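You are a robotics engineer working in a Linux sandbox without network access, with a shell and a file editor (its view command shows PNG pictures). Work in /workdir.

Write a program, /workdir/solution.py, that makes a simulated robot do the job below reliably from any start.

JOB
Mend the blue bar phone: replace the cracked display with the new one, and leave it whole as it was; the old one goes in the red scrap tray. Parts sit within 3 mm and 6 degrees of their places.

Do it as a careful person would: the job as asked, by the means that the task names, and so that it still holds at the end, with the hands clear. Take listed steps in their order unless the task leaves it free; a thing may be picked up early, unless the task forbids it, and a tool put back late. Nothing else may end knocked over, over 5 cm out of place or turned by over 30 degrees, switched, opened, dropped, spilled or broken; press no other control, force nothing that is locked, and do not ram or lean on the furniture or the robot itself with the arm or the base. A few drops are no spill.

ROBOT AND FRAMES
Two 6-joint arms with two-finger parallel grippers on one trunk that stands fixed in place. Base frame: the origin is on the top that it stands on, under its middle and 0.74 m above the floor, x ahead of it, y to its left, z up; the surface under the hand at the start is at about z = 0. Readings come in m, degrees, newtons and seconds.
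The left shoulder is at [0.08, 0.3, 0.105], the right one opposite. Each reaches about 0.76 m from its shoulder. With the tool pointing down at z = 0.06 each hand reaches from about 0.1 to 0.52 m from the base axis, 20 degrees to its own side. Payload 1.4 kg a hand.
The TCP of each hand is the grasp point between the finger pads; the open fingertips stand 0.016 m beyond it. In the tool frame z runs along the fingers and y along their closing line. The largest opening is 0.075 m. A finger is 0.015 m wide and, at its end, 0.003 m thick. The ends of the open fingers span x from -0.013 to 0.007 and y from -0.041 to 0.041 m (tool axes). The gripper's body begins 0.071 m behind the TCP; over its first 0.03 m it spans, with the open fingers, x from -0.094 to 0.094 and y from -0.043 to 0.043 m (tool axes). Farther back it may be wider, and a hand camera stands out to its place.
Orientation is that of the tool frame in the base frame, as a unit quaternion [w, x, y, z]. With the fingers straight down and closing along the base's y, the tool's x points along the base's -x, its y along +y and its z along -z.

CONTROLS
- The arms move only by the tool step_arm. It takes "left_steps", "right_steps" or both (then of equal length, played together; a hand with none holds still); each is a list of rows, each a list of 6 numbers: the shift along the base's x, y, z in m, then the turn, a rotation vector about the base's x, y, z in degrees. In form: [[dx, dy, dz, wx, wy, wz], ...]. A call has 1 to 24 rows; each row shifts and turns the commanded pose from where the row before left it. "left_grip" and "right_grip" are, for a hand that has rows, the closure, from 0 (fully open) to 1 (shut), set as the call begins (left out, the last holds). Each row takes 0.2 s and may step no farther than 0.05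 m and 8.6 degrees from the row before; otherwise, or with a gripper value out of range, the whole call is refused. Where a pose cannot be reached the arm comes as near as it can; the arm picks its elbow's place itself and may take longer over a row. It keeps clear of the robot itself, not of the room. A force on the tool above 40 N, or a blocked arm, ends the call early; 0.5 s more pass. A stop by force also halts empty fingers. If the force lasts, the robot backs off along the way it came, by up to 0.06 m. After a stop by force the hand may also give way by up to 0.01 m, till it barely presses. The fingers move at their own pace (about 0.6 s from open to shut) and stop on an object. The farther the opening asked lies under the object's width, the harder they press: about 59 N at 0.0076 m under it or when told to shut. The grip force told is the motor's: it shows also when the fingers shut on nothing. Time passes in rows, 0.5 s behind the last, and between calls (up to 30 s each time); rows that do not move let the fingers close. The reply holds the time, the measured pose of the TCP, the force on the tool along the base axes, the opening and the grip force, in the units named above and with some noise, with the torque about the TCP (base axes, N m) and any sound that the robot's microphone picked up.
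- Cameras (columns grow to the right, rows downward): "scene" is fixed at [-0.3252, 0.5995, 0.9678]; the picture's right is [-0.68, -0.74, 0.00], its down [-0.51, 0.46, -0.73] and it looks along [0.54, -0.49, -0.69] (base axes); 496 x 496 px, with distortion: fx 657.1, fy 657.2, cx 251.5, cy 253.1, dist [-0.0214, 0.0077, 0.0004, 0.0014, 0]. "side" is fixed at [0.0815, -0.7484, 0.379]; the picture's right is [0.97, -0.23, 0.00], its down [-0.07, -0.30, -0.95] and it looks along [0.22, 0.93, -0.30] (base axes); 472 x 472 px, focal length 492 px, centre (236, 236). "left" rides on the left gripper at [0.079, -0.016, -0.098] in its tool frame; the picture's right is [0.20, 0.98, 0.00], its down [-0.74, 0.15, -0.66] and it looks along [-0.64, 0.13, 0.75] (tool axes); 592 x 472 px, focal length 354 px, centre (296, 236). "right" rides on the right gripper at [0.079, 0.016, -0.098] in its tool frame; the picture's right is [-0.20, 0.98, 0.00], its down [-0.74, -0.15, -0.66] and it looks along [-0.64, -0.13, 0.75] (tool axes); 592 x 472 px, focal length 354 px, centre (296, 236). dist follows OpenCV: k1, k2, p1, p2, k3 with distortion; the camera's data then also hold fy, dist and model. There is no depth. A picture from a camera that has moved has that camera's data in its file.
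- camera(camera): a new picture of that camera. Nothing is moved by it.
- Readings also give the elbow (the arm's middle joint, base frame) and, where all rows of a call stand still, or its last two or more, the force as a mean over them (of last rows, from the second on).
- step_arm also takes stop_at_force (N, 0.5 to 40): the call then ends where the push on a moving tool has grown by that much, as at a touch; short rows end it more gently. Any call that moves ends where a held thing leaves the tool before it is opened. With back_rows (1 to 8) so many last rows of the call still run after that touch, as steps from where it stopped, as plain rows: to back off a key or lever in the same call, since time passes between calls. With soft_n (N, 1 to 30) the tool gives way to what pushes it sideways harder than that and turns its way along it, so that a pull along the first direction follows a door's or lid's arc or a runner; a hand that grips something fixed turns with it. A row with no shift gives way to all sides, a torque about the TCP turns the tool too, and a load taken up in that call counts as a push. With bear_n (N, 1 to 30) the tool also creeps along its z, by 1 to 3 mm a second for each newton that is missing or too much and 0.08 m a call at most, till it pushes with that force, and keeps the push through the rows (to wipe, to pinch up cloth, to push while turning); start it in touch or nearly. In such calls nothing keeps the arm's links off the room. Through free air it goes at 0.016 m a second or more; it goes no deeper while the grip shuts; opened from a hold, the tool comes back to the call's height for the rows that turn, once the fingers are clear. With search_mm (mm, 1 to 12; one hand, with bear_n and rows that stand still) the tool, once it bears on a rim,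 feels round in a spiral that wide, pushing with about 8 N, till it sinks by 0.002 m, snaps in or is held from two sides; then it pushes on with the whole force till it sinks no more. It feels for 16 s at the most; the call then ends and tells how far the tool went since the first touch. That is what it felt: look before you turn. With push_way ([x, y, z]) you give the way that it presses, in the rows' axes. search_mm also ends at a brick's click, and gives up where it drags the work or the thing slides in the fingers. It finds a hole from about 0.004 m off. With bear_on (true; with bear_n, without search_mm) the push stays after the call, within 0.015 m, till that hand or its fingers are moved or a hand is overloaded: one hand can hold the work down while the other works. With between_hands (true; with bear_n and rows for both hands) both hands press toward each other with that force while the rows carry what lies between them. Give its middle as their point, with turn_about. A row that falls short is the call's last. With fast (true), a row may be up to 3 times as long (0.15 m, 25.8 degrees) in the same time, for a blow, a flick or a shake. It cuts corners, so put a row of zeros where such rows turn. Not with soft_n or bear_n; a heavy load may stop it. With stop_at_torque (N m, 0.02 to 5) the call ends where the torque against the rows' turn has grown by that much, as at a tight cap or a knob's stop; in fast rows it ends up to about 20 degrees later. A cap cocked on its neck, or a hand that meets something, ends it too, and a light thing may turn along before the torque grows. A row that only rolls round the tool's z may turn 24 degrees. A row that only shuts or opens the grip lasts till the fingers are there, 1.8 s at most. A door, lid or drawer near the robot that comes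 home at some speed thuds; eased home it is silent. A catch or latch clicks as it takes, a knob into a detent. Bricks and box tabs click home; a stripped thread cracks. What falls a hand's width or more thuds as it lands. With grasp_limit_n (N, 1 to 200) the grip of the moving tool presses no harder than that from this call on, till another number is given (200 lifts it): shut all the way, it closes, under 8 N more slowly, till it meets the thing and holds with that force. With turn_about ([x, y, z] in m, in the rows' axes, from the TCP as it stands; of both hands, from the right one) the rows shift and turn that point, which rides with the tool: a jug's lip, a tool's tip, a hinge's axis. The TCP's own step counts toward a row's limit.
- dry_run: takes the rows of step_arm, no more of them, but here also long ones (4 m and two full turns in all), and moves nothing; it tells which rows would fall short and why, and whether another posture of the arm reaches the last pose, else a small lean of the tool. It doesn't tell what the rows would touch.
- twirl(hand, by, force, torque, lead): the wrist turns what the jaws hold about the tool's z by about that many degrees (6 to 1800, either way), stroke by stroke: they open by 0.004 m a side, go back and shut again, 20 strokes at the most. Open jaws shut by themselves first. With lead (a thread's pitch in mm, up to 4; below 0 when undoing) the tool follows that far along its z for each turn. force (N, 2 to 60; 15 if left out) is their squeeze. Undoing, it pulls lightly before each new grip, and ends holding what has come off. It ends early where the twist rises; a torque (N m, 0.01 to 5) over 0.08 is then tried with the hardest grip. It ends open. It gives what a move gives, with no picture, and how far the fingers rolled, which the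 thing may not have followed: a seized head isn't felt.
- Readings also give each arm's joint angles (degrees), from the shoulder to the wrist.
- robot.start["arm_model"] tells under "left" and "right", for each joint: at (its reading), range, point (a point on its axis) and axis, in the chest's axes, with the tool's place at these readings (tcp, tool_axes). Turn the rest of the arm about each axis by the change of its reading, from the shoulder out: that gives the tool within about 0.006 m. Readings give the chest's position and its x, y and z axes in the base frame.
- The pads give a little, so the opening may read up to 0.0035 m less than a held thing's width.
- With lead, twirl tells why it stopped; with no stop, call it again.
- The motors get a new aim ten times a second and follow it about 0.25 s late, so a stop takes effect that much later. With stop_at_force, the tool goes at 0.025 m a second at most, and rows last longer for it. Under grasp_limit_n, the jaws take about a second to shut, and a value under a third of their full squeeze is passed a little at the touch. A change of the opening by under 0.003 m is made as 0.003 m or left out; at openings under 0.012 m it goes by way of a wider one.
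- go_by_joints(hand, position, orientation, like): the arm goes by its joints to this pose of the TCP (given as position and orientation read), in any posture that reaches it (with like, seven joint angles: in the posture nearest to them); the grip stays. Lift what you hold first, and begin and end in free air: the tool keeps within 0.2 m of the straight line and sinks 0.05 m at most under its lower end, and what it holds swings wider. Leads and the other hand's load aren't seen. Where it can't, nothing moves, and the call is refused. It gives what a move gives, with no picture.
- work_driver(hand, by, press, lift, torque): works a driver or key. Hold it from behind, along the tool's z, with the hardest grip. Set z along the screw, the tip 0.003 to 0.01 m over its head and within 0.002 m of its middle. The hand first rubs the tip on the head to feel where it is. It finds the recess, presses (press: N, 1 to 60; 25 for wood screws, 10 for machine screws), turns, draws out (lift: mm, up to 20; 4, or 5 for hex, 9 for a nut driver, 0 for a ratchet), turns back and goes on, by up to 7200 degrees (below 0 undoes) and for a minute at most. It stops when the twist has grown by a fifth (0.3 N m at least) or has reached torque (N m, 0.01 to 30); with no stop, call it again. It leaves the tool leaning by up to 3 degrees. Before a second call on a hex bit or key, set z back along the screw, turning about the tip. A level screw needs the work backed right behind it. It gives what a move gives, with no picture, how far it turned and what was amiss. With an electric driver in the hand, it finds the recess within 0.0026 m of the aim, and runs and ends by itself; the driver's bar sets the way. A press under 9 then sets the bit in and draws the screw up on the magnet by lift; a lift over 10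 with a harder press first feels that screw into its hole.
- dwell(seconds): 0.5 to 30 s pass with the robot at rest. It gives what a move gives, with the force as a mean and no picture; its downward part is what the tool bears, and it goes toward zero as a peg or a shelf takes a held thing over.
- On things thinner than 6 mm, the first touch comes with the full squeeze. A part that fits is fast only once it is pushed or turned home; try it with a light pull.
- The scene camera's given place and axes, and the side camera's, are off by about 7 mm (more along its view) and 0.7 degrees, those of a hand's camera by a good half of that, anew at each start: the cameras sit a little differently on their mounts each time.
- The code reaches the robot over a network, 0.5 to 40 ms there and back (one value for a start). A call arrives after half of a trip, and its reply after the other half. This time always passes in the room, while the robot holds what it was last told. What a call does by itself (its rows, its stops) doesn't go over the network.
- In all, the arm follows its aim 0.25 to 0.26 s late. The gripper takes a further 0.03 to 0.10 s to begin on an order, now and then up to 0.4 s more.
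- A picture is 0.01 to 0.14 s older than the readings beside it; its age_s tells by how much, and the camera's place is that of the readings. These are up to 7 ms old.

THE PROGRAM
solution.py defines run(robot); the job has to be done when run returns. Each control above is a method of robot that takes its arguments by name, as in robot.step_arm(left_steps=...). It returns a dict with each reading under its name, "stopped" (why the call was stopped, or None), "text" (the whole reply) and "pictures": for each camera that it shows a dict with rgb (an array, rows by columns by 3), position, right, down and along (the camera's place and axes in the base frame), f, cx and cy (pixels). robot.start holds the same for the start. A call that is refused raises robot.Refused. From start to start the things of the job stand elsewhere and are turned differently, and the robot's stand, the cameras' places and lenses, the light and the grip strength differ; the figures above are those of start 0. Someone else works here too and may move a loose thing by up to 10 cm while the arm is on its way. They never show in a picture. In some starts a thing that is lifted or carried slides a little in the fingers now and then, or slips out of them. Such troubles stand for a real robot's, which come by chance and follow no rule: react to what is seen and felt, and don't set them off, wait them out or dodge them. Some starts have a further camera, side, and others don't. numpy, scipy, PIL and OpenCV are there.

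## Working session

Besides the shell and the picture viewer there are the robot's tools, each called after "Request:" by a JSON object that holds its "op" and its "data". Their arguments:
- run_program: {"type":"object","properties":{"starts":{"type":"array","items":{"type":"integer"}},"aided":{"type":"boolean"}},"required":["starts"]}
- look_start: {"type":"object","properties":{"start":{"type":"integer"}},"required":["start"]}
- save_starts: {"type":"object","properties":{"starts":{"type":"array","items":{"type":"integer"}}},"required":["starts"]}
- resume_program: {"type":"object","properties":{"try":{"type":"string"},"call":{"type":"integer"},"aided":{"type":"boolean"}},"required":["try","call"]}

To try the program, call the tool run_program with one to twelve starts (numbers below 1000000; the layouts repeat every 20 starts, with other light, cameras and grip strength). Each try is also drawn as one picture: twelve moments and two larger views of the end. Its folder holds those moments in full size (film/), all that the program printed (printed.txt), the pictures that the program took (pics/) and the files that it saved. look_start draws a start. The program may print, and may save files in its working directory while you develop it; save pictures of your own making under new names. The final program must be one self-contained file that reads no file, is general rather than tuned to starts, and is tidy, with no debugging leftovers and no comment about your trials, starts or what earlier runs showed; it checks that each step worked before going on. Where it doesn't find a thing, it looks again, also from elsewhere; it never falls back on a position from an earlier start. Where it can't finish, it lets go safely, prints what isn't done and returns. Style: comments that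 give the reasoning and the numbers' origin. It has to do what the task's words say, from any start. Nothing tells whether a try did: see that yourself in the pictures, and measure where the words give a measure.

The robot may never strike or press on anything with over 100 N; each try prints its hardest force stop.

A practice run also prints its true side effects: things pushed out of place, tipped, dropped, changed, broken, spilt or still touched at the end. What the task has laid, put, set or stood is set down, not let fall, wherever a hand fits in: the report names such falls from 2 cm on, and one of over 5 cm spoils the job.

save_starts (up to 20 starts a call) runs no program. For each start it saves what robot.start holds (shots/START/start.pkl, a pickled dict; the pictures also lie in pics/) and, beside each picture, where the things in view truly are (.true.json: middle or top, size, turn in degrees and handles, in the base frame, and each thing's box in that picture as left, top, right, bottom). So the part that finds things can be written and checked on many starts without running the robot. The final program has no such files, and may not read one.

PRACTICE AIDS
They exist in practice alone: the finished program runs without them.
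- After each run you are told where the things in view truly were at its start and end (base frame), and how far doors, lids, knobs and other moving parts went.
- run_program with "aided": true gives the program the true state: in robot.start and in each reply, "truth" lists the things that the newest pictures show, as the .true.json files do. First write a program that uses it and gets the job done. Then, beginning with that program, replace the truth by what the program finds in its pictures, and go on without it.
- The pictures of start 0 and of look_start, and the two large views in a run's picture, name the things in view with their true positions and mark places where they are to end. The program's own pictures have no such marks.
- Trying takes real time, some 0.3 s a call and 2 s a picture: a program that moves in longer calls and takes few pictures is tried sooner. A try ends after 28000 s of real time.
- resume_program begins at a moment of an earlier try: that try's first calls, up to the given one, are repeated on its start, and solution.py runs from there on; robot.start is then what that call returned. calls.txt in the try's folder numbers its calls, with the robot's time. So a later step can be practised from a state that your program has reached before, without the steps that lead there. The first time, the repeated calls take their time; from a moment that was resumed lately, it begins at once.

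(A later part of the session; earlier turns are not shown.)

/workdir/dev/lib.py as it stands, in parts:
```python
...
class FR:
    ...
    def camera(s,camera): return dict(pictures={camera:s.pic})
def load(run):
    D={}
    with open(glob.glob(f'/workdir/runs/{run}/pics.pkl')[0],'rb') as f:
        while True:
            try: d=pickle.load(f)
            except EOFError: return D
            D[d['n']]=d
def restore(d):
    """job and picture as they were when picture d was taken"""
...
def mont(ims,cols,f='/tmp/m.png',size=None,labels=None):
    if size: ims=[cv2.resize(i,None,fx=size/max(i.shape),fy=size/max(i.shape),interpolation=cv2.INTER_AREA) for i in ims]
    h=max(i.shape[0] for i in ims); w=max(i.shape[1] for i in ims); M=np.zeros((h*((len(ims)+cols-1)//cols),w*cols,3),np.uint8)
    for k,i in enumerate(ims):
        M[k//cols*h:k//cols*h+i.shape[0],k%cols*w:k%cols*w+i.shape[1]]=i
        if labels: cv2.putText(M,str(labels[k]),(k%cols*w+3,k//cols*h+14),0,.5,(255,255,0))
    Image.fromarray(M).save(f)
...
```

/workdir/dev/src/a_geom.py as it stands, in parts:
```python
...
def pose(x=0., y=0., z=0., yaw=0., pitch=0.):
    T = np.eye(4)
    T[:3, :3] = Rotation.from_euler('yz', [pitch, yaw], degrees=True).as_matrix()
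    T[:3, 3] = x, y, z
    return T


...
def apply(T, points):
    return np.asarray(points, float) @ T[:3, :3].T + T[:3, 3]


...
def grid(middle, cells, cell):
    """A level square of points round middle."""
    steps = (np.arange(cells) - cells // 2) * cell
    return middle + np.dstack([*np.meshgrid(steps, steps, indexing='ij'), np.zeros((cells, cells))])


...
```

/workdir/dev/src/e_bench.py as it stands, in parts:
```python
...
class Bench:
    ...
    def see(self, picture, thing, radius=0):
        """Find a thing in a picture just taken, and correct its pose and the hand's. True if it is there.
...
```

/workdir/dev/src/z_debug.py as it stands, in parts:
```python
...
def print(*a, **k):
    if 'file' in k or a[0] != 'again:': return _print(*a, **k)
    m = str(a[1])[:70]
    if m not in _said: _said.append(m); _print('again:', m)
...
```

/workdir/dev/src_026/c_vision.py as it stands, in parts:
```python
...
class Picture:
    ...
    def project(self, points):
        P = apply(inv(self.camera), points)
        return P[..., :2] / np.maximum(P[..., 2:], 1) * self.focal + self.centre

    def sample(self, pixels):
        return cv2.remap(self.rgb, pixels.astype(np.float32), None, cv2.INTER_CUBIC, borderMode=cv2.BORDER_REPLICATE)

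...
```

```bash
cd /workdir/dev; cat src/z_debug.py; cat lib.py show.py ed.py; ls /workdir/runs | tail -12
```

```text
# ---- debug layer (never part of the final file)
import pickle, time, traceback
np.set_printoptions(suppress=True, linewidth=200, precision=1)
_L = open('log.txt', 'w'); _P = open('pics.pkl', 'wb'); _S = dict(n=0, calls=0, truth={}, clock=0, job=None, fits=[])
def log(*a): print('%4d %5.0f' % (_S['calls'], _S['clock']), *a, file=_L, flush=True)
def v(x, d=1): return '[' + ' '.join('%.*f' % (d, a) for a in x) + ']'
def tp(T): return '(%.0f %.0f %.1f y%.0f t%.1f)' % (*T[:3, 3], wrap(bearing(T[:3, 1]) - 90), np.degrees(np.arccos(min(1, abs(T[2, 2])))))
_NAMES = {'phone': 'rear housing', 'tray': 'red scrap tray', 'cover': 'blue front cover', 'frame': 'steel inner frame', 'keypad': 'number keypad'}
_DROP = {'frame': (1,)}
_OUT = []

def _tr(thing):
    t = _S['truth'].get(_NAMES.get(thing.name, thing.name))
    return '' if not t else 'true(%.0f %.0f %.0f y%.0f t%.0f)' % (t['centre'][0] * 1e3, t['centre'][1] * 1e3, t['foot_top_z'][0] * 1e3, wrap(t['yaw'] + 90), t['tilt'])
class _Robot:
    def __init__(s, r): s.r = r; s.start = r.start; s.Refused = r.Refused
    def __getattr__(s, k):
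        def f(**kw):
            _S['calls'] += 1
            if k == 'step_arm' and _S.get('drop') is not None:
                key = [a for a in kw if a.endswith('_steps')][0]; side = key[:-6]; rows = kw[key]; n = int(_S['drop']); _S['drop'] -= len(rows)
                if n < len(rows):
                    _S['drop'] = None; log('   INJECT drop at row', n, 'of', len(rows))
                    r = s.r.step_arm(**{key: rows[:n] or [[0] * 6]})
                    s.r.step_arm(**{key: [[0] * 6], side + '_grip': max(0, 1 - (r[side + '_grip_width'] * 1000 + 4) / 75)})
                    r = dict(s.r.step_arm(**{key: rows[n:n + 1] + [[0] * 6] * 4, side + '_grip': 1})); r['stopped'] = 'injected: the held thing left the tool'; _S['calls'] += 2
                    return r
            r = getattr(s.r, k)(**kw); _S['clock'] = r.get('clock', _S['clock'])
            for t in r.get('truth') or []:
                if 'centre' in t: _S['truth'][t['name']] = t
            odd = [l[:160] for l in r['text'].splitlines() if l.startswith('heard') or 'short by' in l]
            if odd or r.get('stopped'): log('   !!', r.get('stopped'), odd[:2])
            if k == 'camera': _S['n'] += 1; _S['data'] = r['pictures'][kw['camera']]
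            return r
        return f
def _state():
    return {t.name: (t.pose, getattr(t.base, 'name', getattr(t.base, 'side', None)), t.freedom, t.lost) for t in _S['job'].things}
_pi = Picture.__init__
def _init(s, data, camera, arm=None):
    _pi(s, data, camera, arm); s.n = _S['n']
    if data is _S.get('data'):
        d = dict(n=s.n, pic=dict(data, rgb=cv2.imencode('.png', data['rgb'])[1]), state=_state(), truth=dict(_S['truth']), side='scene')
        if arm: d.update(side=arm.side, read=arm.read.copy(), error=arm.error.copy(), mount=arm.mount.copy(), width=arm.width)
        pickle.dump(d, _P); _P.flush()
Picture.__init__ = _init
_sg = Bench.sighting
def _sighting(s, *a):
    r = _sg(s, *a); _S['fits'].append(r); return r
Bench.sighting = _sighting
_see = Bench.see
def _seen(s, picture, thing, *a, **k):
    _S['fits'] = []; e = picture.arm.error.copy(); ok = _see(s, picture, thing, *a, **k); F = _S['fits']
    b = max(F, key=lambda f: f.score); alt = max([f.score for f in F if norm(minus(f.seen, b.seen)) > 3] + [0])
    log('   #%d see %s %s %.2f/%.2f/%d' % (picture.n, thing.name[:7], 'ok' if ok else 'NO', b.score, alt, len(F)),
        *(('in hand', v(offset(thing.local, DOWN))) if thing.freedom is HELD else (tp(thing.pose), 'derr', v(picture.arm.error - e), _tr(thing))))
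    return ok
Bench.see = _seen
def _wrap(cls, name, after=None):
    f = getattr(cls, name); static = isinstance(cls.__dict__[name], staticmethod)
    def d(x): return tp(x) if isinstance(x, np.ndarray) and x.shape == (4, 4) else getattr(x, 'name', getattr(x, 'side', '%.1f' % x if isinstance(x, (int, float)) else ''))
    def g(*a, **k):
        if not after: log(name, *map(d, a))
        r = f(*a, **k)
        if after: log('  ', name, after(r, *a))
        return r
    setattr(cls, name, staticmethod(g) if static else g)
for _n in ('pick', 'lay', 'insert'): _wrap(Job, _n)
for _n in ('inspect', 'tour', 'identify', 'park'): _wrap(Bench, _n)
_wrap(Job, 'plan', lambda r, *a: '%s grasp%s -> %s %s' % (r[0].arm.side, tp(r[0].grasp), r[1].support.name, tp(r[1].pose)))
_wrap(Job, 'judge', lambda r, j, p, part: '%s %s %s' % (part.name, part.base.name, _rel(part)))
_wrap(Job, 'check')
_wrap(Bench, 'route', lambda r, j, arm, T: 'strayed %.1f %s' % (arm.strayed, v(minus(arm.read, arm.command))))
_wrap(Bench, 'reaches', lambda r, j, arm, T, *a: '%s %s %s' % (r, arm.side, tp(T)))
def _rel(part):
    a, b = (_S['truth'].get(_NAMES.get(t.name, t.name)) for t in (part, part.home))
    if not (a and b): return ''
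    A, B = (pose(*np.multiply(t['centre'], 1e3), t['yaw'] + 90) for t in (a, b))
    return 'TRUE rel %s tilt %s z %s' % (v((offset(A, B) - np.r_[part.seat[:2, 3], 0, 0, 0, 0])[[0, 1, 5]]), a['tilt'], a['foot_top_z'])
_mf = Part.misfit.fget
def _misfit(s):
    r = _mf(s); log('   misfit', s.name[:7], v(r, 2), v(offset(s.pose, s.target), 2), _rel(s)); return r
Part.misfit = property(_misfit)
_sk = Bench.skim
def _skim(s, arm, part, stops):
    r = _sk(s, arm, part, stops); c = _S.setdefault('carries', {}); c[part.name] = c.get(part.name, 0) + 1
    log('   skim', v([(T @ part.local)[2, 3] for T in r], 0))
    if c[part.name] in _DROP.get(part.name, ()): _S['drop'] = 1 + _S['rng'].uniform(.2, .9) * sum(len(arm.line(A, B, 10 if part is s.frame else 25)) for A, B in zip(r, r[1:]))
    return r
Bench.skim = _skim
_wrap(Arm, 'touch_down', lambda r, arm, T, *a: 'lag %.1f f %s miss %s' % (arm.lag, v(arm.force), v(minus(arm.pose, T))))
_wrap(Arm, 'grip', lambda r, arm, *a: '%s -> %.1f at %s' % (v(a), arm.width, tp(arm.pose)))
_wrap(Arm, 'settle', lambda r, arm, T, *a: v(minus(arm.pose, T)))
_wrap(Arm, 'nudge', lambda r, arm, T, *a: v(minus(arm.pose, T)) + ' cmd ' + v(minus(arm.command, arm.read)))
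_wrap(Arm, 'relax', lambda r, arm: tp(arm.pose))
_wrap(Arm, 'calibrate', lambda r, arm, *a: '%s %s' % (arm.calibrated, v(arm.mount[:3, 3])))
_td = Job.to_do
def _todo(s):
    r = _td(s)
    if s.frame.base is s.table and s.frame.freedom is LEVEL:
        for p in s.pieces:
            if p.name in _OUT:
                if p.base is s.table: _OUT.remove(p.name)
                else: return [(p, s.table)] + r
    return r
Job.to_do = _todo
_ji = Job.__init__
def _jinit(s, robot): _ji(s, robot); _S['job'] = s; _S['rng'] = np.random.default_rng(int(robot.start['pictures']['left']['rgb'].sum()))
Job.__init__ = _jinit
_mi = Mishap.__init__
def _minit(s, *a): _mi(s, *a); log('MISHAP', *a)
Mishap.__init__ = _minit
_run = run
_print = print; _said = []
def print(*a, **k):
    if 'file' in k or a[0] != 'again:': return _print(*a, **k)
    m = str(a[1])[:70]
    if m not in _said: _said.append(m); _print('again:', m)
def run(robot):
    t = time.time()
    try: _run(_Robot(robot))
    except Exception: log(traceback.format_exc()); print(traceback.format_exc()[-600:])
    print('calls %d pics %d clock %.0f cpu %.0f real %.0f' % (_S['calls'], _S['n'], _S['clock'], time.process_time(), time.time() - t))
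    j = _S['job']; np.save('map.npy', j.clutter / j.evidence); _L.close(); _P.close()
import pickle,glob,sys,os,time
from PIL import Image
for f in('a_geom','b_models','c_vision','d_arm','e_bench','f_job'): exec(open(f'/workdir/dev/src/{f}.py').read())
np.set_printoptions(suppress=True,linewidth=200,precision=1)
I=np.eye(4)
class FR:
    start=pickle.load(open('/workdir/shots/0/start.pkl','rb'))
    def camera(s,camera): return dict(pictures={camera:s.pic})
def load(run):
    D={}
    with open(glob.glob(f'/workdir/runs/{run}/pics.pkl')[0],'rb') as f:
        while True:
            try: d=pickle.load(f)
            except EOFError: return D
            D[d['n']]=d
def restore(d):
    """job and picture as they were when picture d was taken"""
    r=FR(); r.pic=dict(d['pic'],rgb=cv2.imdecode(d['pic']['rgb'],1)); j=Job(r)
    B={t.name:t for t in j.things+[j.table]}; B.update({a.side:a for a in j.arms})
    if d['side']!='scene':
        a=B[d['side']]; a.read,a.error,a.mount,a.width=d['read'],d['error'],d['mount'],d['width']; p=a.photo()
    else: p=Picture(r.pic,camera_pose(r.pic))
    for t in j.things:
        if t.name not in d['state']: continue
        T,b,f,lost=d['state'][t.name]
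        if b: t.put(B[b],T,next(F for F in(FIXED,LEVEL,ASKEW,HELD) if F[2]==0 and f[2]==0 and (F[0]==0)==(f[0]==0) or (F==f).all()))
        t.lost=lost
    return j,p,B
def edges_of(j,p,t,T):
    return j.edges(p,t,T,False)
def draw(p,sets,s=3,box=None,pad=25):
    uvs=[p.project(apply(T,e[:,:3])) for e,T in sets]
    if box is None: A=np.concatenate(uvs); box=np.r_[np.maximum(A.min(0)-pad,0),A.max(0)+pad].astype(int)
    l,t,r,b=box
    im=cv2.resize(p.rgb[t:b,l:r].clip(0,255).astype(np.uint8),None,fx=s,fy=s,interpolation=cv2.INTER_CUBIC)
    for (e,T),uv in zip(sets,uvs):
        if not len(e): continue
        f,a,w=p.trace(e,T,2); m=((uv-f)*a).sum(1)
        for (u,v),ok in zip(uv,(w>0)&(abs(m)<1)): cv2.circle(im,(int((u-l+.5)*s),int((v-t+.5)*s)),1,(0,255,0) if ok else (255,0,255),-1)
    return im
def mont(ims,cols,f='/tmp/m.png',size=None,labels=None):
    if size: ims=[cv2.resize(i,None,fx=size/max(i.shape),fy=size/max(i.shape),interpolation=cv2.INTER_AREA) for i in ims]
    h=max(i.shape[0] for i in ims); w=max(i.shape[1] for i in ims); M=np.zeros((h*((len(ims)+cols-1)//cols),w*cols,3),np.uint8)
    for k,i in enumerate(ims):
        M[k//cols*h:k//cols*h+i.shape[0],k%cols*w:k%cols*w+i.shape[1]]=i
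        if labels: cv2.putText(M,str(labels[k]),(k%cols*w+3,k//cols*h+14),0,.5,(255,255,0))
    Image.fromarray(M).save(f)
def replay(d,name,radius=0):
    j,p,B=restore(d); t=B[name]; F=[]; sg=j.sighting
    j.sighting=lambda *a:(F.append(sg(*a)),F[-1])[1]
    cam=p.camera.copy(); ok=j.see(p,t,radius); b=max(F,key=lambda f:f.score)
    X=p.camera@inv(cam)@b.seen
    return j,p,t,X,ok,b.score
# show.py cols size run:n:thing[:radius] ...   (size 0: whole picture)
exec(open('/workdir/dev/lib.py').read())
ims=[];L=[];C={}; size=int(sys.argv[2])
for a in sys.argv[3:]:
    run,n,*rest=a.split(':'); run=run.replace('s','_start'); D=C.setdefault(run,None) or load(run); C[run]=D
    if not rest: ims.append(cv2.imdecode(D[int(n)]['pic']['rgb'],1)); L.append(a); continue
    name={'old':'cracked display','new':'new display','strip':'call key strip'}.get(rest[0],rest[0])
    j,p,t,X,ok,sc=replay(D[int(n)],name,int(rest[1]) if rest[1:] else 0); e=edges_of(j,p,t,X)
    ims.append(draw(p,[(e,X)],3) if size>0 else draw(p,[(e,X)],1,(0,0,592,472))); L.append('%s %.2f n%d'%(a,sc,len(e)))
mont(ims,int(sys.argv[1]),size=abs(size) or None,labels=L)
def sub(f,*pairs):
    p='/workdir/dev/src/'+f; s=open(p).read()
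    for a,b in zip(pairs[::2],pairs[1::2]):
        assert s.count(a)==1,(s.count(a),a); s=s.replace(a,b)
    open(p,'w').write(s)
def span(f,a,b,new):
    p='/workdir/dev/src/'+f; s=open(p).read(); i=s.index(a); k=s.index(b,i) if b else len(s)
    open(p,'w').write(s[:i]+new+s[k:])
025_start12
025_start13
025_start14
025_start28
026_start18
026_start19
026_start22
026_start23
027_start18
027_start19
027_start22
027_start23
```

```bash
cd /workdir/dev; cp -r src src_027; python3 show.py 3 0 027s19:71 027s19:72 027s19:73 027s19:74 027s19:75 027s19:76; grep -n '' /workdir/runs/027_start19/log.txt | grep -v 'reaches\|route str\|would fall\|nudge\|relax\|settle' | awk -F: '{print}' | grep -A22 '#70 see' | cut -c1-200 | head -50
```

```text
402: 364   591    #70 see phone ok 0.97/0.00/1 (256 -85 0.0 y-3 t0.0) derr [2.7 0.4 -0.7 0.5 0.1 -0.4] true(256 -80 8 y0 t0)
403: 364   591    #70 see new dis ok 0.89/0.82/25 (279 -86 16.7 y-4 t0.5) derr [-0.0 0.0 0.0 0.0 0.0 0.0] true(280 -80 16 y0 t0)
404: 364   591    misfit new dis [0.61 0.63] [-0.50 -0.07 0.43 -0.49 0.07 -0.32] TRUE rel [0.0 0.0 0.0] tilt 0 z [0.016, 0.022]
405: 364   591    judge new display phone TRUE rel [0.0 0.0 0.0] tilt 0 z [0.016, 0.022]
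408: 366   591    plan right grasp(22 0 18.3 y0 t0.0) -> phone (256 -85 16.3 y-3 t0.0)
409: 366   591 pick  right frame (22 0 18.3 y0 t0.0)
411: 369   602    grip [65.3] -> 65.1 at (224 -5 74.9 y-9 t0.2)
412: 370   602    #71 see frame ok 0.98/0.23/2 (233 34 0.0 y-10 t0.0) derr [1.7 1.7 -4.6 1.3 -1.0 -0.2] true(221 35 0 y-6 t0)
413: 372   605    grip [61.4] -> 61.0 at (254 30 32.3 y-10 t0.3)
414: 373   605    #72 see frame ok 0.95/0.67/25 (230 35 0.0 y-10 t0.0) derr [-1.0 0.6 1.6 0.4 0.5 -0.0] true(221 35 0 y-6 t0)
419: 378   610    #73 see frame ok 0.91/0.64/25 (229 35 0.0 y-10 t0.0) derr [-0.0 -0.2 0.1 -0.1 0.0 0.0] true(221 35 0 y-6 t0)
420: 379   613    grip [0.0 45.0] -> 50.2 at (251 31 19.7 y-10 t0.3)
421: 381   615    #74 see frame ok 0.81/0.64/25 in hand [-23.5 -0.1 -19.0 3.2 0.0 -0.1]
423: 382   615    plan right grasp(23 1 19.0 y0 t3.2) -> phone (256 -85 16.3 y-3 t0.0)
424: 382   615 insert  right frame
425: 382   615    skim [8 8 8 16 22 25 30 30 31 31 31 31 31 31]
427: 385   622    #75 see phone ok 0.92/0.64/25 (256 -85 0.0 y-3 t0.0) derr [-6.8 -2.7 1.8 -1.4 1.7 0.4] true(256 -80 8 y0 t0)
428: 385   622    #75 see frame ok 0.86/0.60/25 in hand [-23.2 0.4 -20.1 3.2 -1.7 -0.7]
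429: 387   625    #76 see phone ok 1.00/0.00/1 (256 -85 0.0 y-3 t0.0) derr [-0.3 -1.1 0.1 -0.1 0.0 -0.1] true(256 -80 8 y0 t0)
430: 387   625    #76 see frame ok 0.85/0.60/25 in hand [-23.2 0.3 -20.1 2.9 -1.7 -0.8]
443: 398   634    touch_down lag 5.0 f [-0.1 0.0 2.6] miss [-0.3 0.9 2.6 0.2 0.1 0.2]
444: 399   634    #77 see phone ok 0.96/0.00/4 (256 -85 0.0 y-3 t0.0) derr [0.5 -1.0 -0.0 -0.3 0.0 -0.2] true(256 -80 8 y0 t0)
445: 399   634    #77 see frame ok 0.86/0.64/25 in hand [-23.2 0.4 -20.1 2.9 -1.7 -0.8]
446: 399   634    misfit frame [0.18 2.74] [0.15 -0.03 2.63 -0.09 0.07 0.06] TRUE rel [0.0 0.0 0.0] tilt 2 z [0.016, 0.028]
```

View /tmp/m.png

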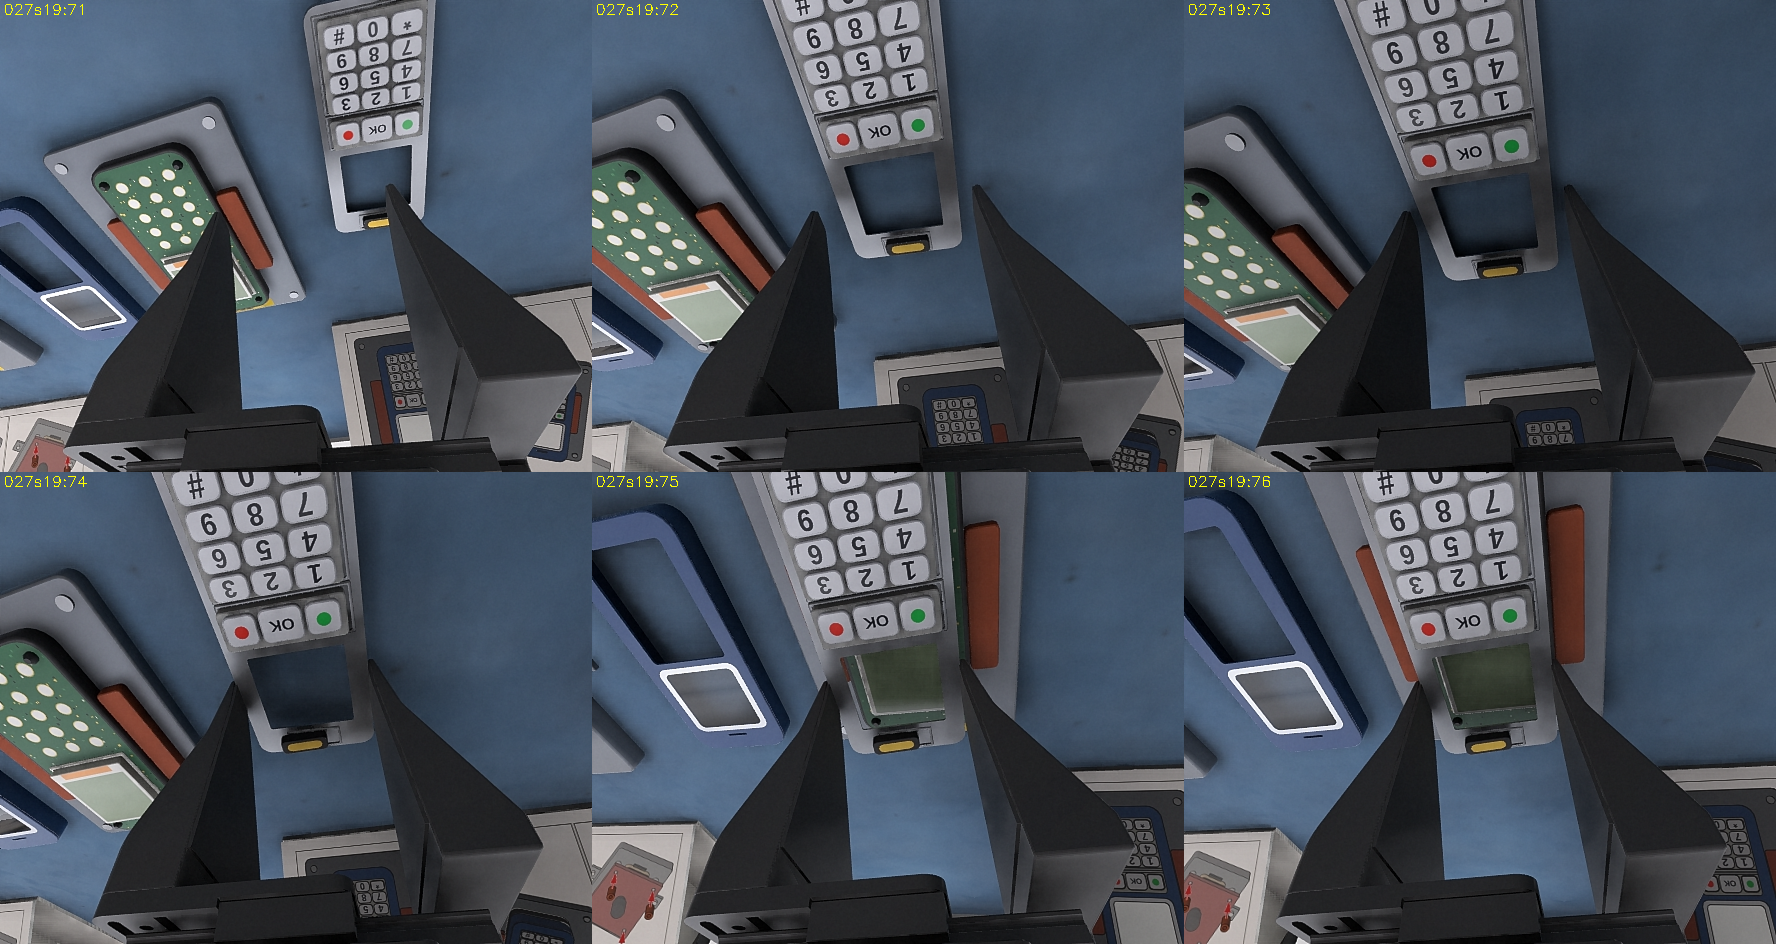

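```bash
cd /workdir/runs/027_start19; ls; sed -n 374,384p calls.txt | cut -c1-330
```

```text
calls.txt
film
film.png
log.txt
map.npy
pics
pics.pkl
printed.txt
solution.py
374 607.8 s step_arm
375 608.5 s step_arm
376 609.2 s step_arm
377 610.1 s step_arm
378 610.1 s camera
379 613.4 s step_arm
380 614.7 s step_arm
381 614.7 s camera
382 615.8 s dry_run
383 621.1 s step_arm
384 622.2 s step_arm
```

```bash
cd /workdir; cat > solution.py <<'E'
import numpy as np
def run(robot):
    def t(s):
        r = robot.camera(camera='right')
        print(s, r['right_grip_width'], [(x['name'][:9], np.round(np.multiply(x['centre'],1e3),1).tolist(), x['yaw'], x['tilt']) for x in r['truth'] if 'earp' in x['name'] or 'inner frame' in x['name']])
    t('before')
    r = robot.step_arm(right_steps=[[0]*6]*5, right_grip=1, grasp_limit_n=45)
    t('gripped')
    r = robot.step_arm(right_steps=[[0,0,.0037,0,0,0]]*3+[[0]*6])
    t('lifted')
E
```

```text
(no output)
```

Request:
{"op": "resume_program", "data": {"try": "027_start19", "call": 378, "aided": true}}

```text
start 19: the program crashed; ended at 610 s after 1 calls; force stops 0; side effects: none; picture: runs/028_start19/film.png
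truly, at the start (base frame, m): new display middle [0.263, 0.101, 0.003], turned 112.0 degrees; call key strip middle [0.25, -0.08, 0.026], turned -90.0 degrees; number keypad middle [0.22, -0.08, 0.026], turned -90.0 degrees; rear housing middle [0.256, -0.08, 0.014], turned -90.0 degrees; steel inner frame middle [0.256, -0.08, 0.02], turned -90.0 degrees; blue front cover middle [0.256, -0.08, 0.023], turned -90.0 degrees; cracked display middle [0.28, -0.08, 0.019], turned -90.0 degrees; scrap tray top [0.276, 0.221, 0.004], turned -93.0 degrees; red scrap tray middle [0.276, 0.221, 0.01], turned -93.0 degrees; bar phone leaflet middle [0.474, 0.185, 0.133], turned -92.0 degrees; screen press leaflet middle [0.519, -0.495, 0.133], turned -90.0 degrees; red pressure plate middle [0.351, -0.52, 0.017], turned 0.0 degrees; gold phone body middle [0.196, -0.48, 0.004], turned -90.0 degrees; new white screen middle [0.196, -0.57, 0.015], turned -90.0 degrees
truly, at the end (base frame, m): new display middle [0.28, -0.08, 0.019], turned -90.0 degrees; earpiece middle [0.272, 0.03, 0.009], turned -96.0 degrees; call key strip middle [0.215, 0.036, 0.01], turned -96.0 degrees; number keypad middle [0.186, 0.039, 0.01], turned -96.0 degrees; rear housing middle [0.256, -0.08, 0.014], turned -90.0 degrees; steel inner frame middle [0.221, 0.035, 0.004], turned -96.0 degrees; blue front cover middle [0.263, -0.186, 0.006], turned -90.0 degrees; cracked display middle [0.277, 0.223, 0.007], turned -93.0 degrees; scrap tray top [0.276, 0.221, 0.004], turned -93.0 degrees; red scrap tray middle [0.276, 0.221, 0.01], turned -93.0 degrees; bar phone leaflet middle [0.474, 0.185, 0.133], turned -92.0 degrees
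Traceback (most recent call last):
  File "solution.py", line 6, in run
    t('before')
    ~^^^^^^^^^^
  File "solution.py", line 5, in t
    print(s, r['right_grip_width'], [(x['name'][:9], np.round(np.multiply(x['centre'],1e3),1).tolist(), x['yaw'], x['tilt']) for x in r['truth'] if 'earp' in x['name'] or 'inner frame' in x['name']])
             ~^^^^^^^^^^^^^^^^^^^^
KeyError: 'right_grip_width'
```

```bash
cd /workdir; sed -i "s/r\['right_grip_width'\], //" solution.py
```

```text
(no output)
```

Request:
{"op": "resume_program", "data": {"try": "027_start19", "call": 378, "aided": true}}

```text
start 19: the program ran to its end; ended at 613 s after 5 calls; force stops 0; side effects: bar frame is still touched; picture: runs/029_start19/film.png
truly, at the start (base frame, m): new display middle [0.263, 0.101, 0.003], turned 112.0 degrees; call key strip middle [0.25, -0.08, 0.026], turned -90.0 degrees; number keypad middle [0.22, -0.08, 0.026], turned -90.0 degrees; rear housing middle [0.256, -0.08, 0.014], turned -90.0 degrees; steel inner frame middle [0.256, -0.08, 0.02], turned -90.0 degrees; blue front cover middle [0.256, -0.08, 0.023], turned -90.0 degrees; cracked display middle [0.28, -0.08, 0.019], turned -90.0 degrees; scrap tray top [0.276, 0.221, 0.004], turned -93.0 degrees; red scrap tray middle [0.276, 0.221, 0.01], turned -93.0 degrees; bar phone leaflet middle [0.474, 0.185, 0.133], turned -92.0 degrees; screen press leaflet middle [0.519, -0.495, 0.133], turned -90.0 degrees; red pressure plate middle [0.351, -0.52, 0.017], turned 0.0 degrees; gold phone body middle [0.196, -0.48, 0.004], turned -90.0 degrees; new white screen middle [0.196, -0.57, 0.015], turned -90.0 degrees
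truly, at the end (base frame, m): new display middle [0.28, -0.08, 0.019], turned -90.0 degrees; earpiece middle [0.272, 0.028, 0.017], turned -96.0 degrees; call key strip middle [0.216, 0.036, 0.017], turned -97.0 degrees; number keypad middle [0.186, 0.04, 0.017], turned -97.0 degrees; rear housing middle [0.256, -0.08, 0.014], turned -90.0 degrees; steel inner frame middle [0.221, 0.035, 0.011], turned -97.0 degrees; blue front cover middle [0.263, -0.186, 0.006], turned -90.0 degrees; cracked display middle [0.277, 0.223, 0.007], turned -93.0 degrees; scrap tray top [0.276, 0.221, 0.004], turned -93.0 degrees; red scrap tray middle [0.276, 0.221, 0.01], turned -93.0 degrees; bar phone leaflet middle [0.474, 0.185, 0.133], turned -92.0 degrees
before [('earpiece', [272.0, 30.0, 9.0], -96.0, 0), ('steel inn', [221.0, 35.0, 4.0], -96.0, 0)]
gripped [('earpiece', [272.0, 27.0, 9.0], -96.0, 2), ('steel inn', [221.0, 34.0, 4.0], -97.0, 0)]
lifted [('earpiece', [272.0, 28.0, 17.0], -96.0, 2), ('steel inn', [221.0, 35.0, 11.0], -97.0, 0)]
```

```bash
cd /workdir; cat > solution.py <<'E'
import numpy as np
def run(robot):
    def t(s):
        r = robot.camera(camera='right')
        print(s, [(np.round(np.multiply(x['centre'],1e3),1).tolist(), x['yaw'], x['tilt']) for x in r['truth'] if 'earp' in x['name'] or 'inner frame' in x['name']])
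    t('before')
    for dy in (0, .003, -.006, .006, -.006, .006):
        robot.step_arm(right_steps=[[0,dy,0,0,0,0]]+[[0]*6]*3)
        r = robot.step_arm(right_steps=[[0]*6]*5, right_grip=1, grasp_limit_n=7); a=(r['clock'], r['right_grip_width'], r['right_grip_force'])
        r = robot.step_arm(right_steps=[[0]*6]*3, right_grip=1, grasp_limit_n=45)
        t('gripped %s %s' % (a, (r['clock'], r['right_grip_width'], r['right_grip_force'])))
        r = robot.step_arm(right_steps=[[0]*6]*5, right_grip=1-61.4/75, grasp_limit_n=200)
E
```

```text
(no output)
```

Request:
{"op": "resume_program", "data": {"try": "027_start19", "call": 378, "aided": true}}

```text
start 19: the program ran to its end; ended at 649 s after 31 calls; force stops 0; side effects: none; picture: runs/030_start19/film.png
truly, at the start (base frame, m): new display middle [0.263, 0.101, 0.003], turned 112.0 degrees; call key strip middle [0.25, -0.08, 0.026], turned -90.0 degrees; number keypad middle [0.22, -0.08, 0.026], turned -90.0 degrees; rear housing middle [0.256, -0.08, 0.014], turned -90.0 degrees; steel inner frame middle [0.256, -0.08, 0.02], turned -90.0 degrees; blue front cover middle [0.256, -0.08, 0.023], turned -90.0 degrees; cracked display middle [0.28, -0.08, 0.019], turned -90.0 degrees; scrap tray top [0.276, 0.221, 0.004], turned -93.0 degrees; red scrap tray middle [0.276, 0.221, 0.01], turned -93.0 degrees; bar phone leaflet middle [0.474, 0.185, 0.133], turned -92.0 degrees; screen press leaflet middle [0.519, -0.495, 0.133], turned -90.0 degrees; red pressure plate middle [0.351, -0.52, 0.017], turned 0.0 degrees; gold phone body middle [0.196, -0.48, 0.004], turned -90.0 degrees; new white screen middle [0.196, -0.57, 0.015], turned -90.0 degrees
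truly, at the end (base frame, m): new display middle [0.28, -0.08, 0.019], turned -90.0 degrees; earpiece middle [0.269, 0.031, 0.009], turned -95.0 degrees; call key strip middle [0.211, 0.037, 0.01], turned -97.0 degrees; number keypad middle [0.183, 0.04, 0.01], turned -96.0 degrees; rear housing middle [0.256, -0.08, 0.014], turned -90.0 degrees; steel inner frame middle [0.218, 0.037, 0.004], turned -96.0 degrees; blue front cover middle [0.263, -0.186, 0.006], turned -90.0 degrees; cracked display middle [0.277, 0.223, 0.007], turned -93.0 degrees; scrap tray top [0.276, 0.221, 0.004], turned -93.0 degrees; red scrap tray middle [0.276, 0.221, 0.01], turned -93.0 degrees; bar phone leaflet middle [0.474, 0.185, 0.133], turned -92.0 degrees
before [([272.0, 30.0, 9.0], -96.0, 0), ([221.0, 35.0, 4.0], -96.0, 0)]
gripped (613.7, 0.0508, 10.7) (614.9, 0.0502, 38.7) [([272.0, 28.0, 9.0], -97.0, 1), ([221.0, 35.0, 4.0], -96.0, 0)]
gripped (620.2, 0.051, 7.7) (621.3, 0.0505, 44.7) [([272.0, 32.0, 9.0], -95.0, 0), ([221.0, 37.0, 4.0], -95.0, 0)]
gripped (626.6, 0.051, 7.1) (627.8, 0.0502, 44.0) [([271.0, 28.0, 9.0], -96.0, 1), ([220.0, 34.0, 4.0], -96.0, 0)]
gripped (633.1, 0.051, 10.1) (634.2, 0.0505, 40.1) [([271.0, 33.0, 9.0], -94.0, 0), ([219.0, 38.0, 4.0], -95.0, 0)]
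gripped (639.8, 0.0508, 10.1) (640.9, 0.0502, 39.2) [([269.0, 27.0, 9.0], -96.0, 0), ([218.0, 34.0, 4.0], -97.0, 0)]
gripped (646.0, 0.0508, 8.8) (647.1, 0.0502, 40.2) [([269.0, 32.0, 9.0], -95.0, 0), ([218.0, 37.0, 4.0], -96.0, 0)]
```

```bash
cd /workdir/runs; ls 030_start19/pics 029_start19/pics | head -40; python3 - <<'E'
import glob,cv2,numpy as np
fs=sorted(glob.glob('029_start19/pics/*right.png'))[-3:-1]+sorted(glob.glob('030_start19/pics/*right.png'))[-7:]
ims=[cv2.resize(cv2.imread(f)[235:305,250:380],None,fx=4,fy=4,interpolation=cv2.INTER_CUBIC) for f in fs]
cv2.imwrite('/tmp/m.png',np.vstack([np.hstack(ims[i:i+3]) for i in (0,3,6)]))
E
```

```text
029_start19/pics:
423_right.json
423_right.png
424_right.json
424_right.png
426_right.json
426_right.png
428_right.json
428_right.png

030_start19/pics:
423_right.json
423_right.png
424_right.json
424_right.png
428_right.json
428_right.png
433_right.json
433_right.png
438_right.json
438_right.png
443_right.json
443_right.png
448_right.json
448_right.png
454_right.json
454_right.png
```

View /tmp/m.png

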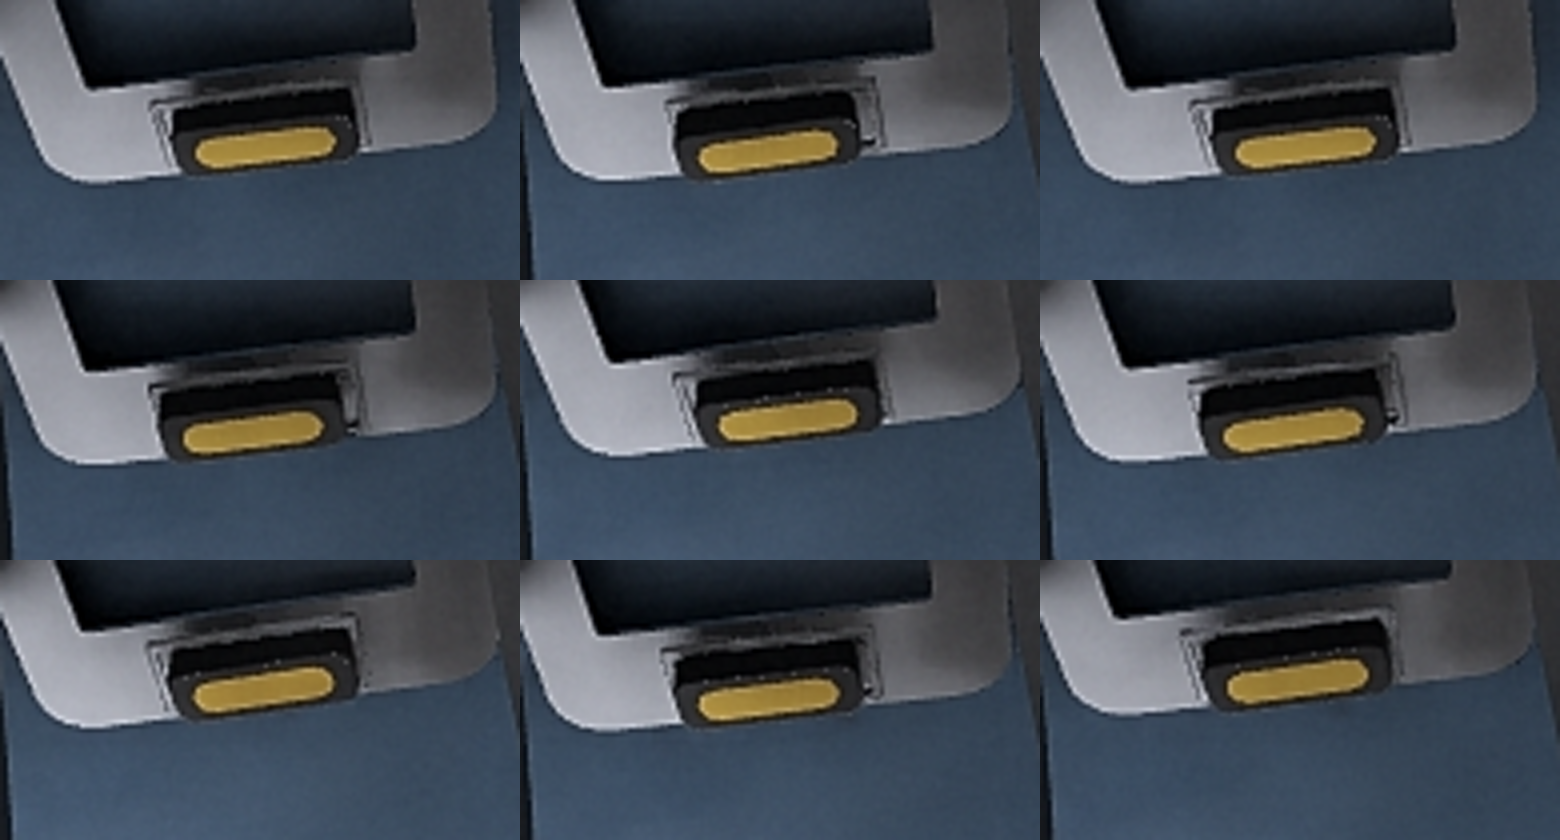

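```bash
cd /workdir/dev; ls /workdir/runs/*/pics.pkl | awk -F/ '{print $4}' | tr '\n' ' '; cat > t26.py <<'E'
exec(open('/workdir/dev/lib.py').read())
ims=[];L=[]
for f in sorted(glob.glob('/workdir/runs/02[0-7]*/pics.pkl')):
    run=f.split('/')[3]
    try: D=load(run)
    except Exception as e: continue
    # last picture with the frame held
    c=[d for d in D.values() if d['side']!='scene' and d['state']['frame'][1] in('left','right')]
    if not c: continue
    d=c[-1]
    try:
        j,p,B=restore(d); j.see(p,j.frame)
    except Exception as e: print(run,e); continue
    T=j.frame.pose@pose(52,0,7)
    G=grid(np.zeros(3),241,.14)[60:181]
    im=p.sample(p.project(apply(T,G))).clip(0,255).astype(np.uint8)
    ims.append(im); L.append(run.replace('_start','s')+':%d'%d['n'])
mont(ims,7,labels=L)
E
python3 t26.py
```

```text
017_start0 017_start1 018_start1 018_start13 018_start15 018_start16 018_start17 018_start2 018_start3 018_start4 018_start5 018_start7 020_start21 020_start26 020_start27 020_start28 020_start29 020_start33 021_start10 021_start11 021_start27 021_start33 023_start13 023_start28 023_start29 023_start33 025_start12 025_start13 025_start14 025_start28 026_start18 026_start19 026_start22 026_start23 027_start18 027_start19 027_start22 027_start23 
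```

View /tmp/m.png

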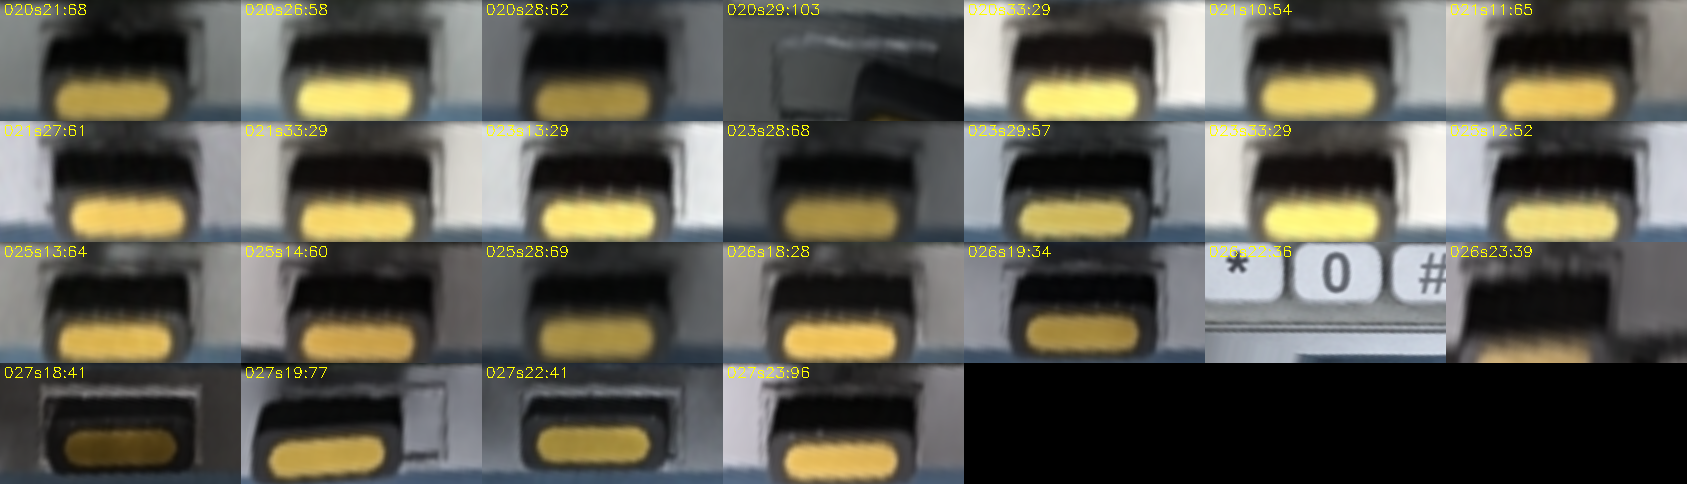

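```bash
cd /workdir; cat > solution.py <<'E'
import numpy as np, cv2
def run(robot):
    Z=[[0]*6]
    def t(s):
        r = robot.camera(camera='right'); im=r['pictures']['right']['rgb'][235:305,250:380].astype(float)
        y=(im[...,:2].min(-1)>1.3*im[...,2]+10); ims.append(im.astype(np.uint8))
        print(s, '%.1f'%np.nonzero(y)[1].mean(), [x['tilt'] for x in r['truth'] if 'earp' in x['name']])
    ims=[]
    def g(w,n=3,lim=200):
        r=robot.step_arm(right_steps=Z*n, right_grip=1-w/75, grasp_limit_n=lim); return round(r['right_grip_width']*1000,1), round(r['clock'],1)
    def s1(): return [g(0,5,1.5), g(0,3,45)]
    def s2(): return [g(w,1) for w in (58,55,52,49)]+[g(0,3,45)]
    def s3(): return [g(w,1) for w in (57,54,51)]+[g(0,3,45)]
    def s4(): return [g(w,1,2) for w in (57,54,51)]+[g(0,3,45)]
    for s in (s1,s2,s3,s4):
      for dy in (0,.003,-.006, .006, -.006, .003):
        robot.step_arm(right_steps=[[0,dy,0,0,0,0]]+Z*2)
        a=s(); t('%s %s'%(s.__name__, a if dy==0 else ''))
        g(61.4)
    cv2.imwrite('m.png',cv2.resize(np.vstack([np.hstack(ims[i:i+6]) for i in range(0,24,6)])[...,::-1],None,fx=2.3,fy=2.3,interpolation=cv2.INTER_CUBIC))
E
```

```text
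(no output)
```

Request:
{"op": "resume_program", "data": {"try": "027_start19", "call": 378, "aided": true}}

```text
start 19: the program ran to its end; ended at 774 s after 162 calls; force stops 0; side effects: none; picture: runs/031_start19/film.png
truly, at the start (base frame, m): new display middle [0.263, 0.101, 0.003], turned 112.0 degrees; call key strip middle [0.25, -0.08, 0.026], turned -90.0 degrees; number keypad middle [0.22, -0.08, 0.026], turned -90.0 degrees; rear housing middle [0.256, -0.08, 0.014], turned -90.0 degrees; steel inner frame middle [0.256, -0.08, 0.02], turned -90.0 degrees; blue front cover middle [0.256, -0.08, 0.023], turned -90.0 degrees; cracked display middle [0.28, -0.08, 0.019], turned -90.0 degrees; scrap tray top [0.276, 0.221, 0.004], turned -93.0 degrees; red scrap tray middle [0.276, 0.221, 0.01], turned -93.0 degrees; bar phone leaflet middle [0.474, 0.185, 0.133], turned -92.0 degrees; screen press leaflet middle [0.519, -0.495, 0.133], turned -90.0 degrees; red pressure plate middle [0.351, -0.52, 0.017], turned 0.0 degrees; gold phone body middle [0.196, -0.48, 0.004], turned -90.0 degrees; new white screen middle [0.196, -0.57, 0.015], turned -90.0 degrees
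truly, at the end (base frame, m): new display middle [0.28, -0.08, 0.019], turned -90.0 degrees; earpiece middle [0.259, 0.03, 0.009], turned -95.0 degrees; call key strip middle [0.201, 0.036, 0.01], turned -95.0 degrees; number keypad middle [0.172, 0.039, 0.01], turned -96.0 degrees; rear housing middle [0.256, -0.08, 0.014], turned -90.0 degrees; steel inner frame middle [0.207, 0.035, 0.004], turned -96.0 degrees; blue front cover middle [0.263, -0.186, 0.006], turned -90.0 degrees; cracked display middle [0.277, 0.223, 0.007], turned -93.0 degrees; scrap tray top [0.276, 0.221, 0.004], turned -93.0 degrees; red scrap tray middle [0.276, 0.221, 0.01], turned -93.0 degrees; bar phone leaflet middle [0.474, 0.185, 0.133], turned -92.0 degrees
s1 [(51.0, 613.5), (50.2, 614.7)] 60.5 [3]
s1  63.7 [0]
s1  62.5 [0]
s1  64.4 [0]
s1  60.2 [0]
s1  62.6 [0]
s2 [(58.3, 648.3), (55.1, 649.6), (52.1, 650.8), (50.5, 651.5), (50.2, 652.6)] 59.1 [2]
s2  58.4 [3]
s2  64.2 [3]
s2  62.5 [0]
s2  58.1 [2]
s2  64.4 [3]
s3 [(57.2, 695.0), (54.3, 696.2), (51.3, 696.9), (50.2, 698.0)] 64.4 [3]
s3  66.9 [3]
s3  61.6 [0]
s3  61.9 [0]
s3  57.2 [3]
s3  60.8 [0]
s4 [(57.2, 734.3), (53.2, 735.5), (50.8, 736.3), (50.2, 737.6)] 61.2 [0]
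s4  61.5 [0]
s4  61.4 [1]
s4  60.2 [0]
s4  57.8 [1]
s4  58.6 [0]
```

View /workdir/runs/031_start19/m.png

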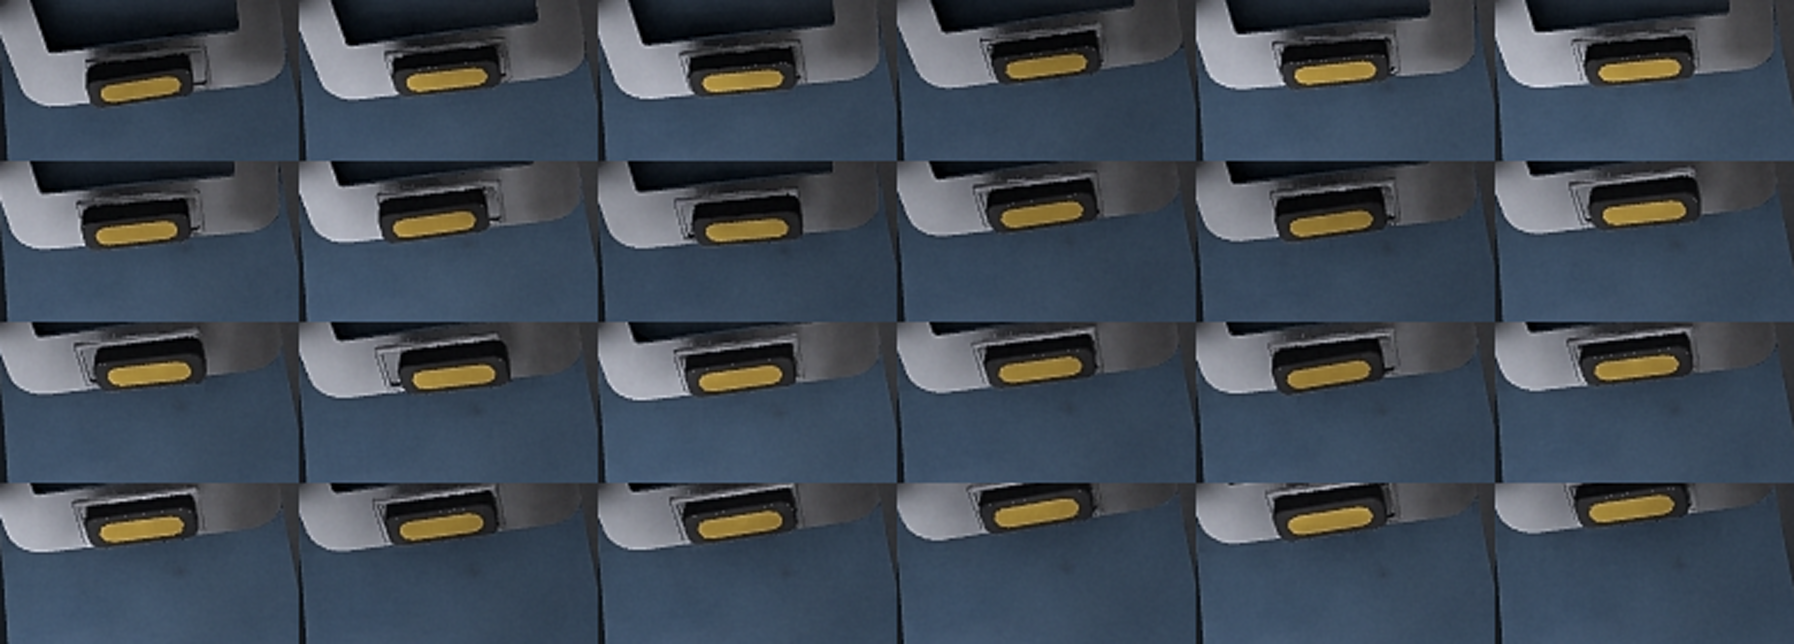

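```bash
cd /workdir; cat > solution.py <<'E'
import numpy as np, cv2
def run(robot):
    Z=[[0]*6]; out=[]
    def t():
        r = robot.camera(camera='right'); im=r['pictures']['right']['rgb'][225:295,250:380]; ims.append(im)
        out.append([x['tilt'] for x in r['truth'] if 'earp' in x['name']][0])
    ims=[]
    def g(w,n=1,lim=200):
        r=robot.step_arm(right_steps=Z*n, right_grip=1-w/75, grasp_limit_n=lim); return round(r['right_grip_width']*1000,1)
    def tap(step):
        a=[]
        for w in np.arange(50.3+step*round(4.2/step),50.2,-step): a.append(g(w)); w>50.5 and g(w+3.3)
        return a+[g(0,3,45)]
    for name,s in (('tap.7',lambda:tap(.7)),('tap1.4',lambda:tap(1.4)),('slow',lambda:[g(0,5,4),g(0,3,45)])):
      out.clear()
      for k,(dy,dw) in enumerate(((0,0),(.002,1.5),(-.0035,0),(.0035,-2),(-.0035,2),(.0015,-2),(-.002,-1),(.003,2))):
        robot.step_arm(right_steps=[[.0004,dy,0,0,0,dw]]+Z*2)
        a=s(); t()
        if k==0: print(a)
        g(61.4)
      print(name,out)
    cv2.imwrite('m.png',cv2.resize(np.vstack([np.hstack(ims[i:i+8]) for i in range(0,24,8)])[...,::-1],None,fx=1.8,fy=1.8,interpolation=cv2.INTER_CUBIC))
E
```

```text
(no output)
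```

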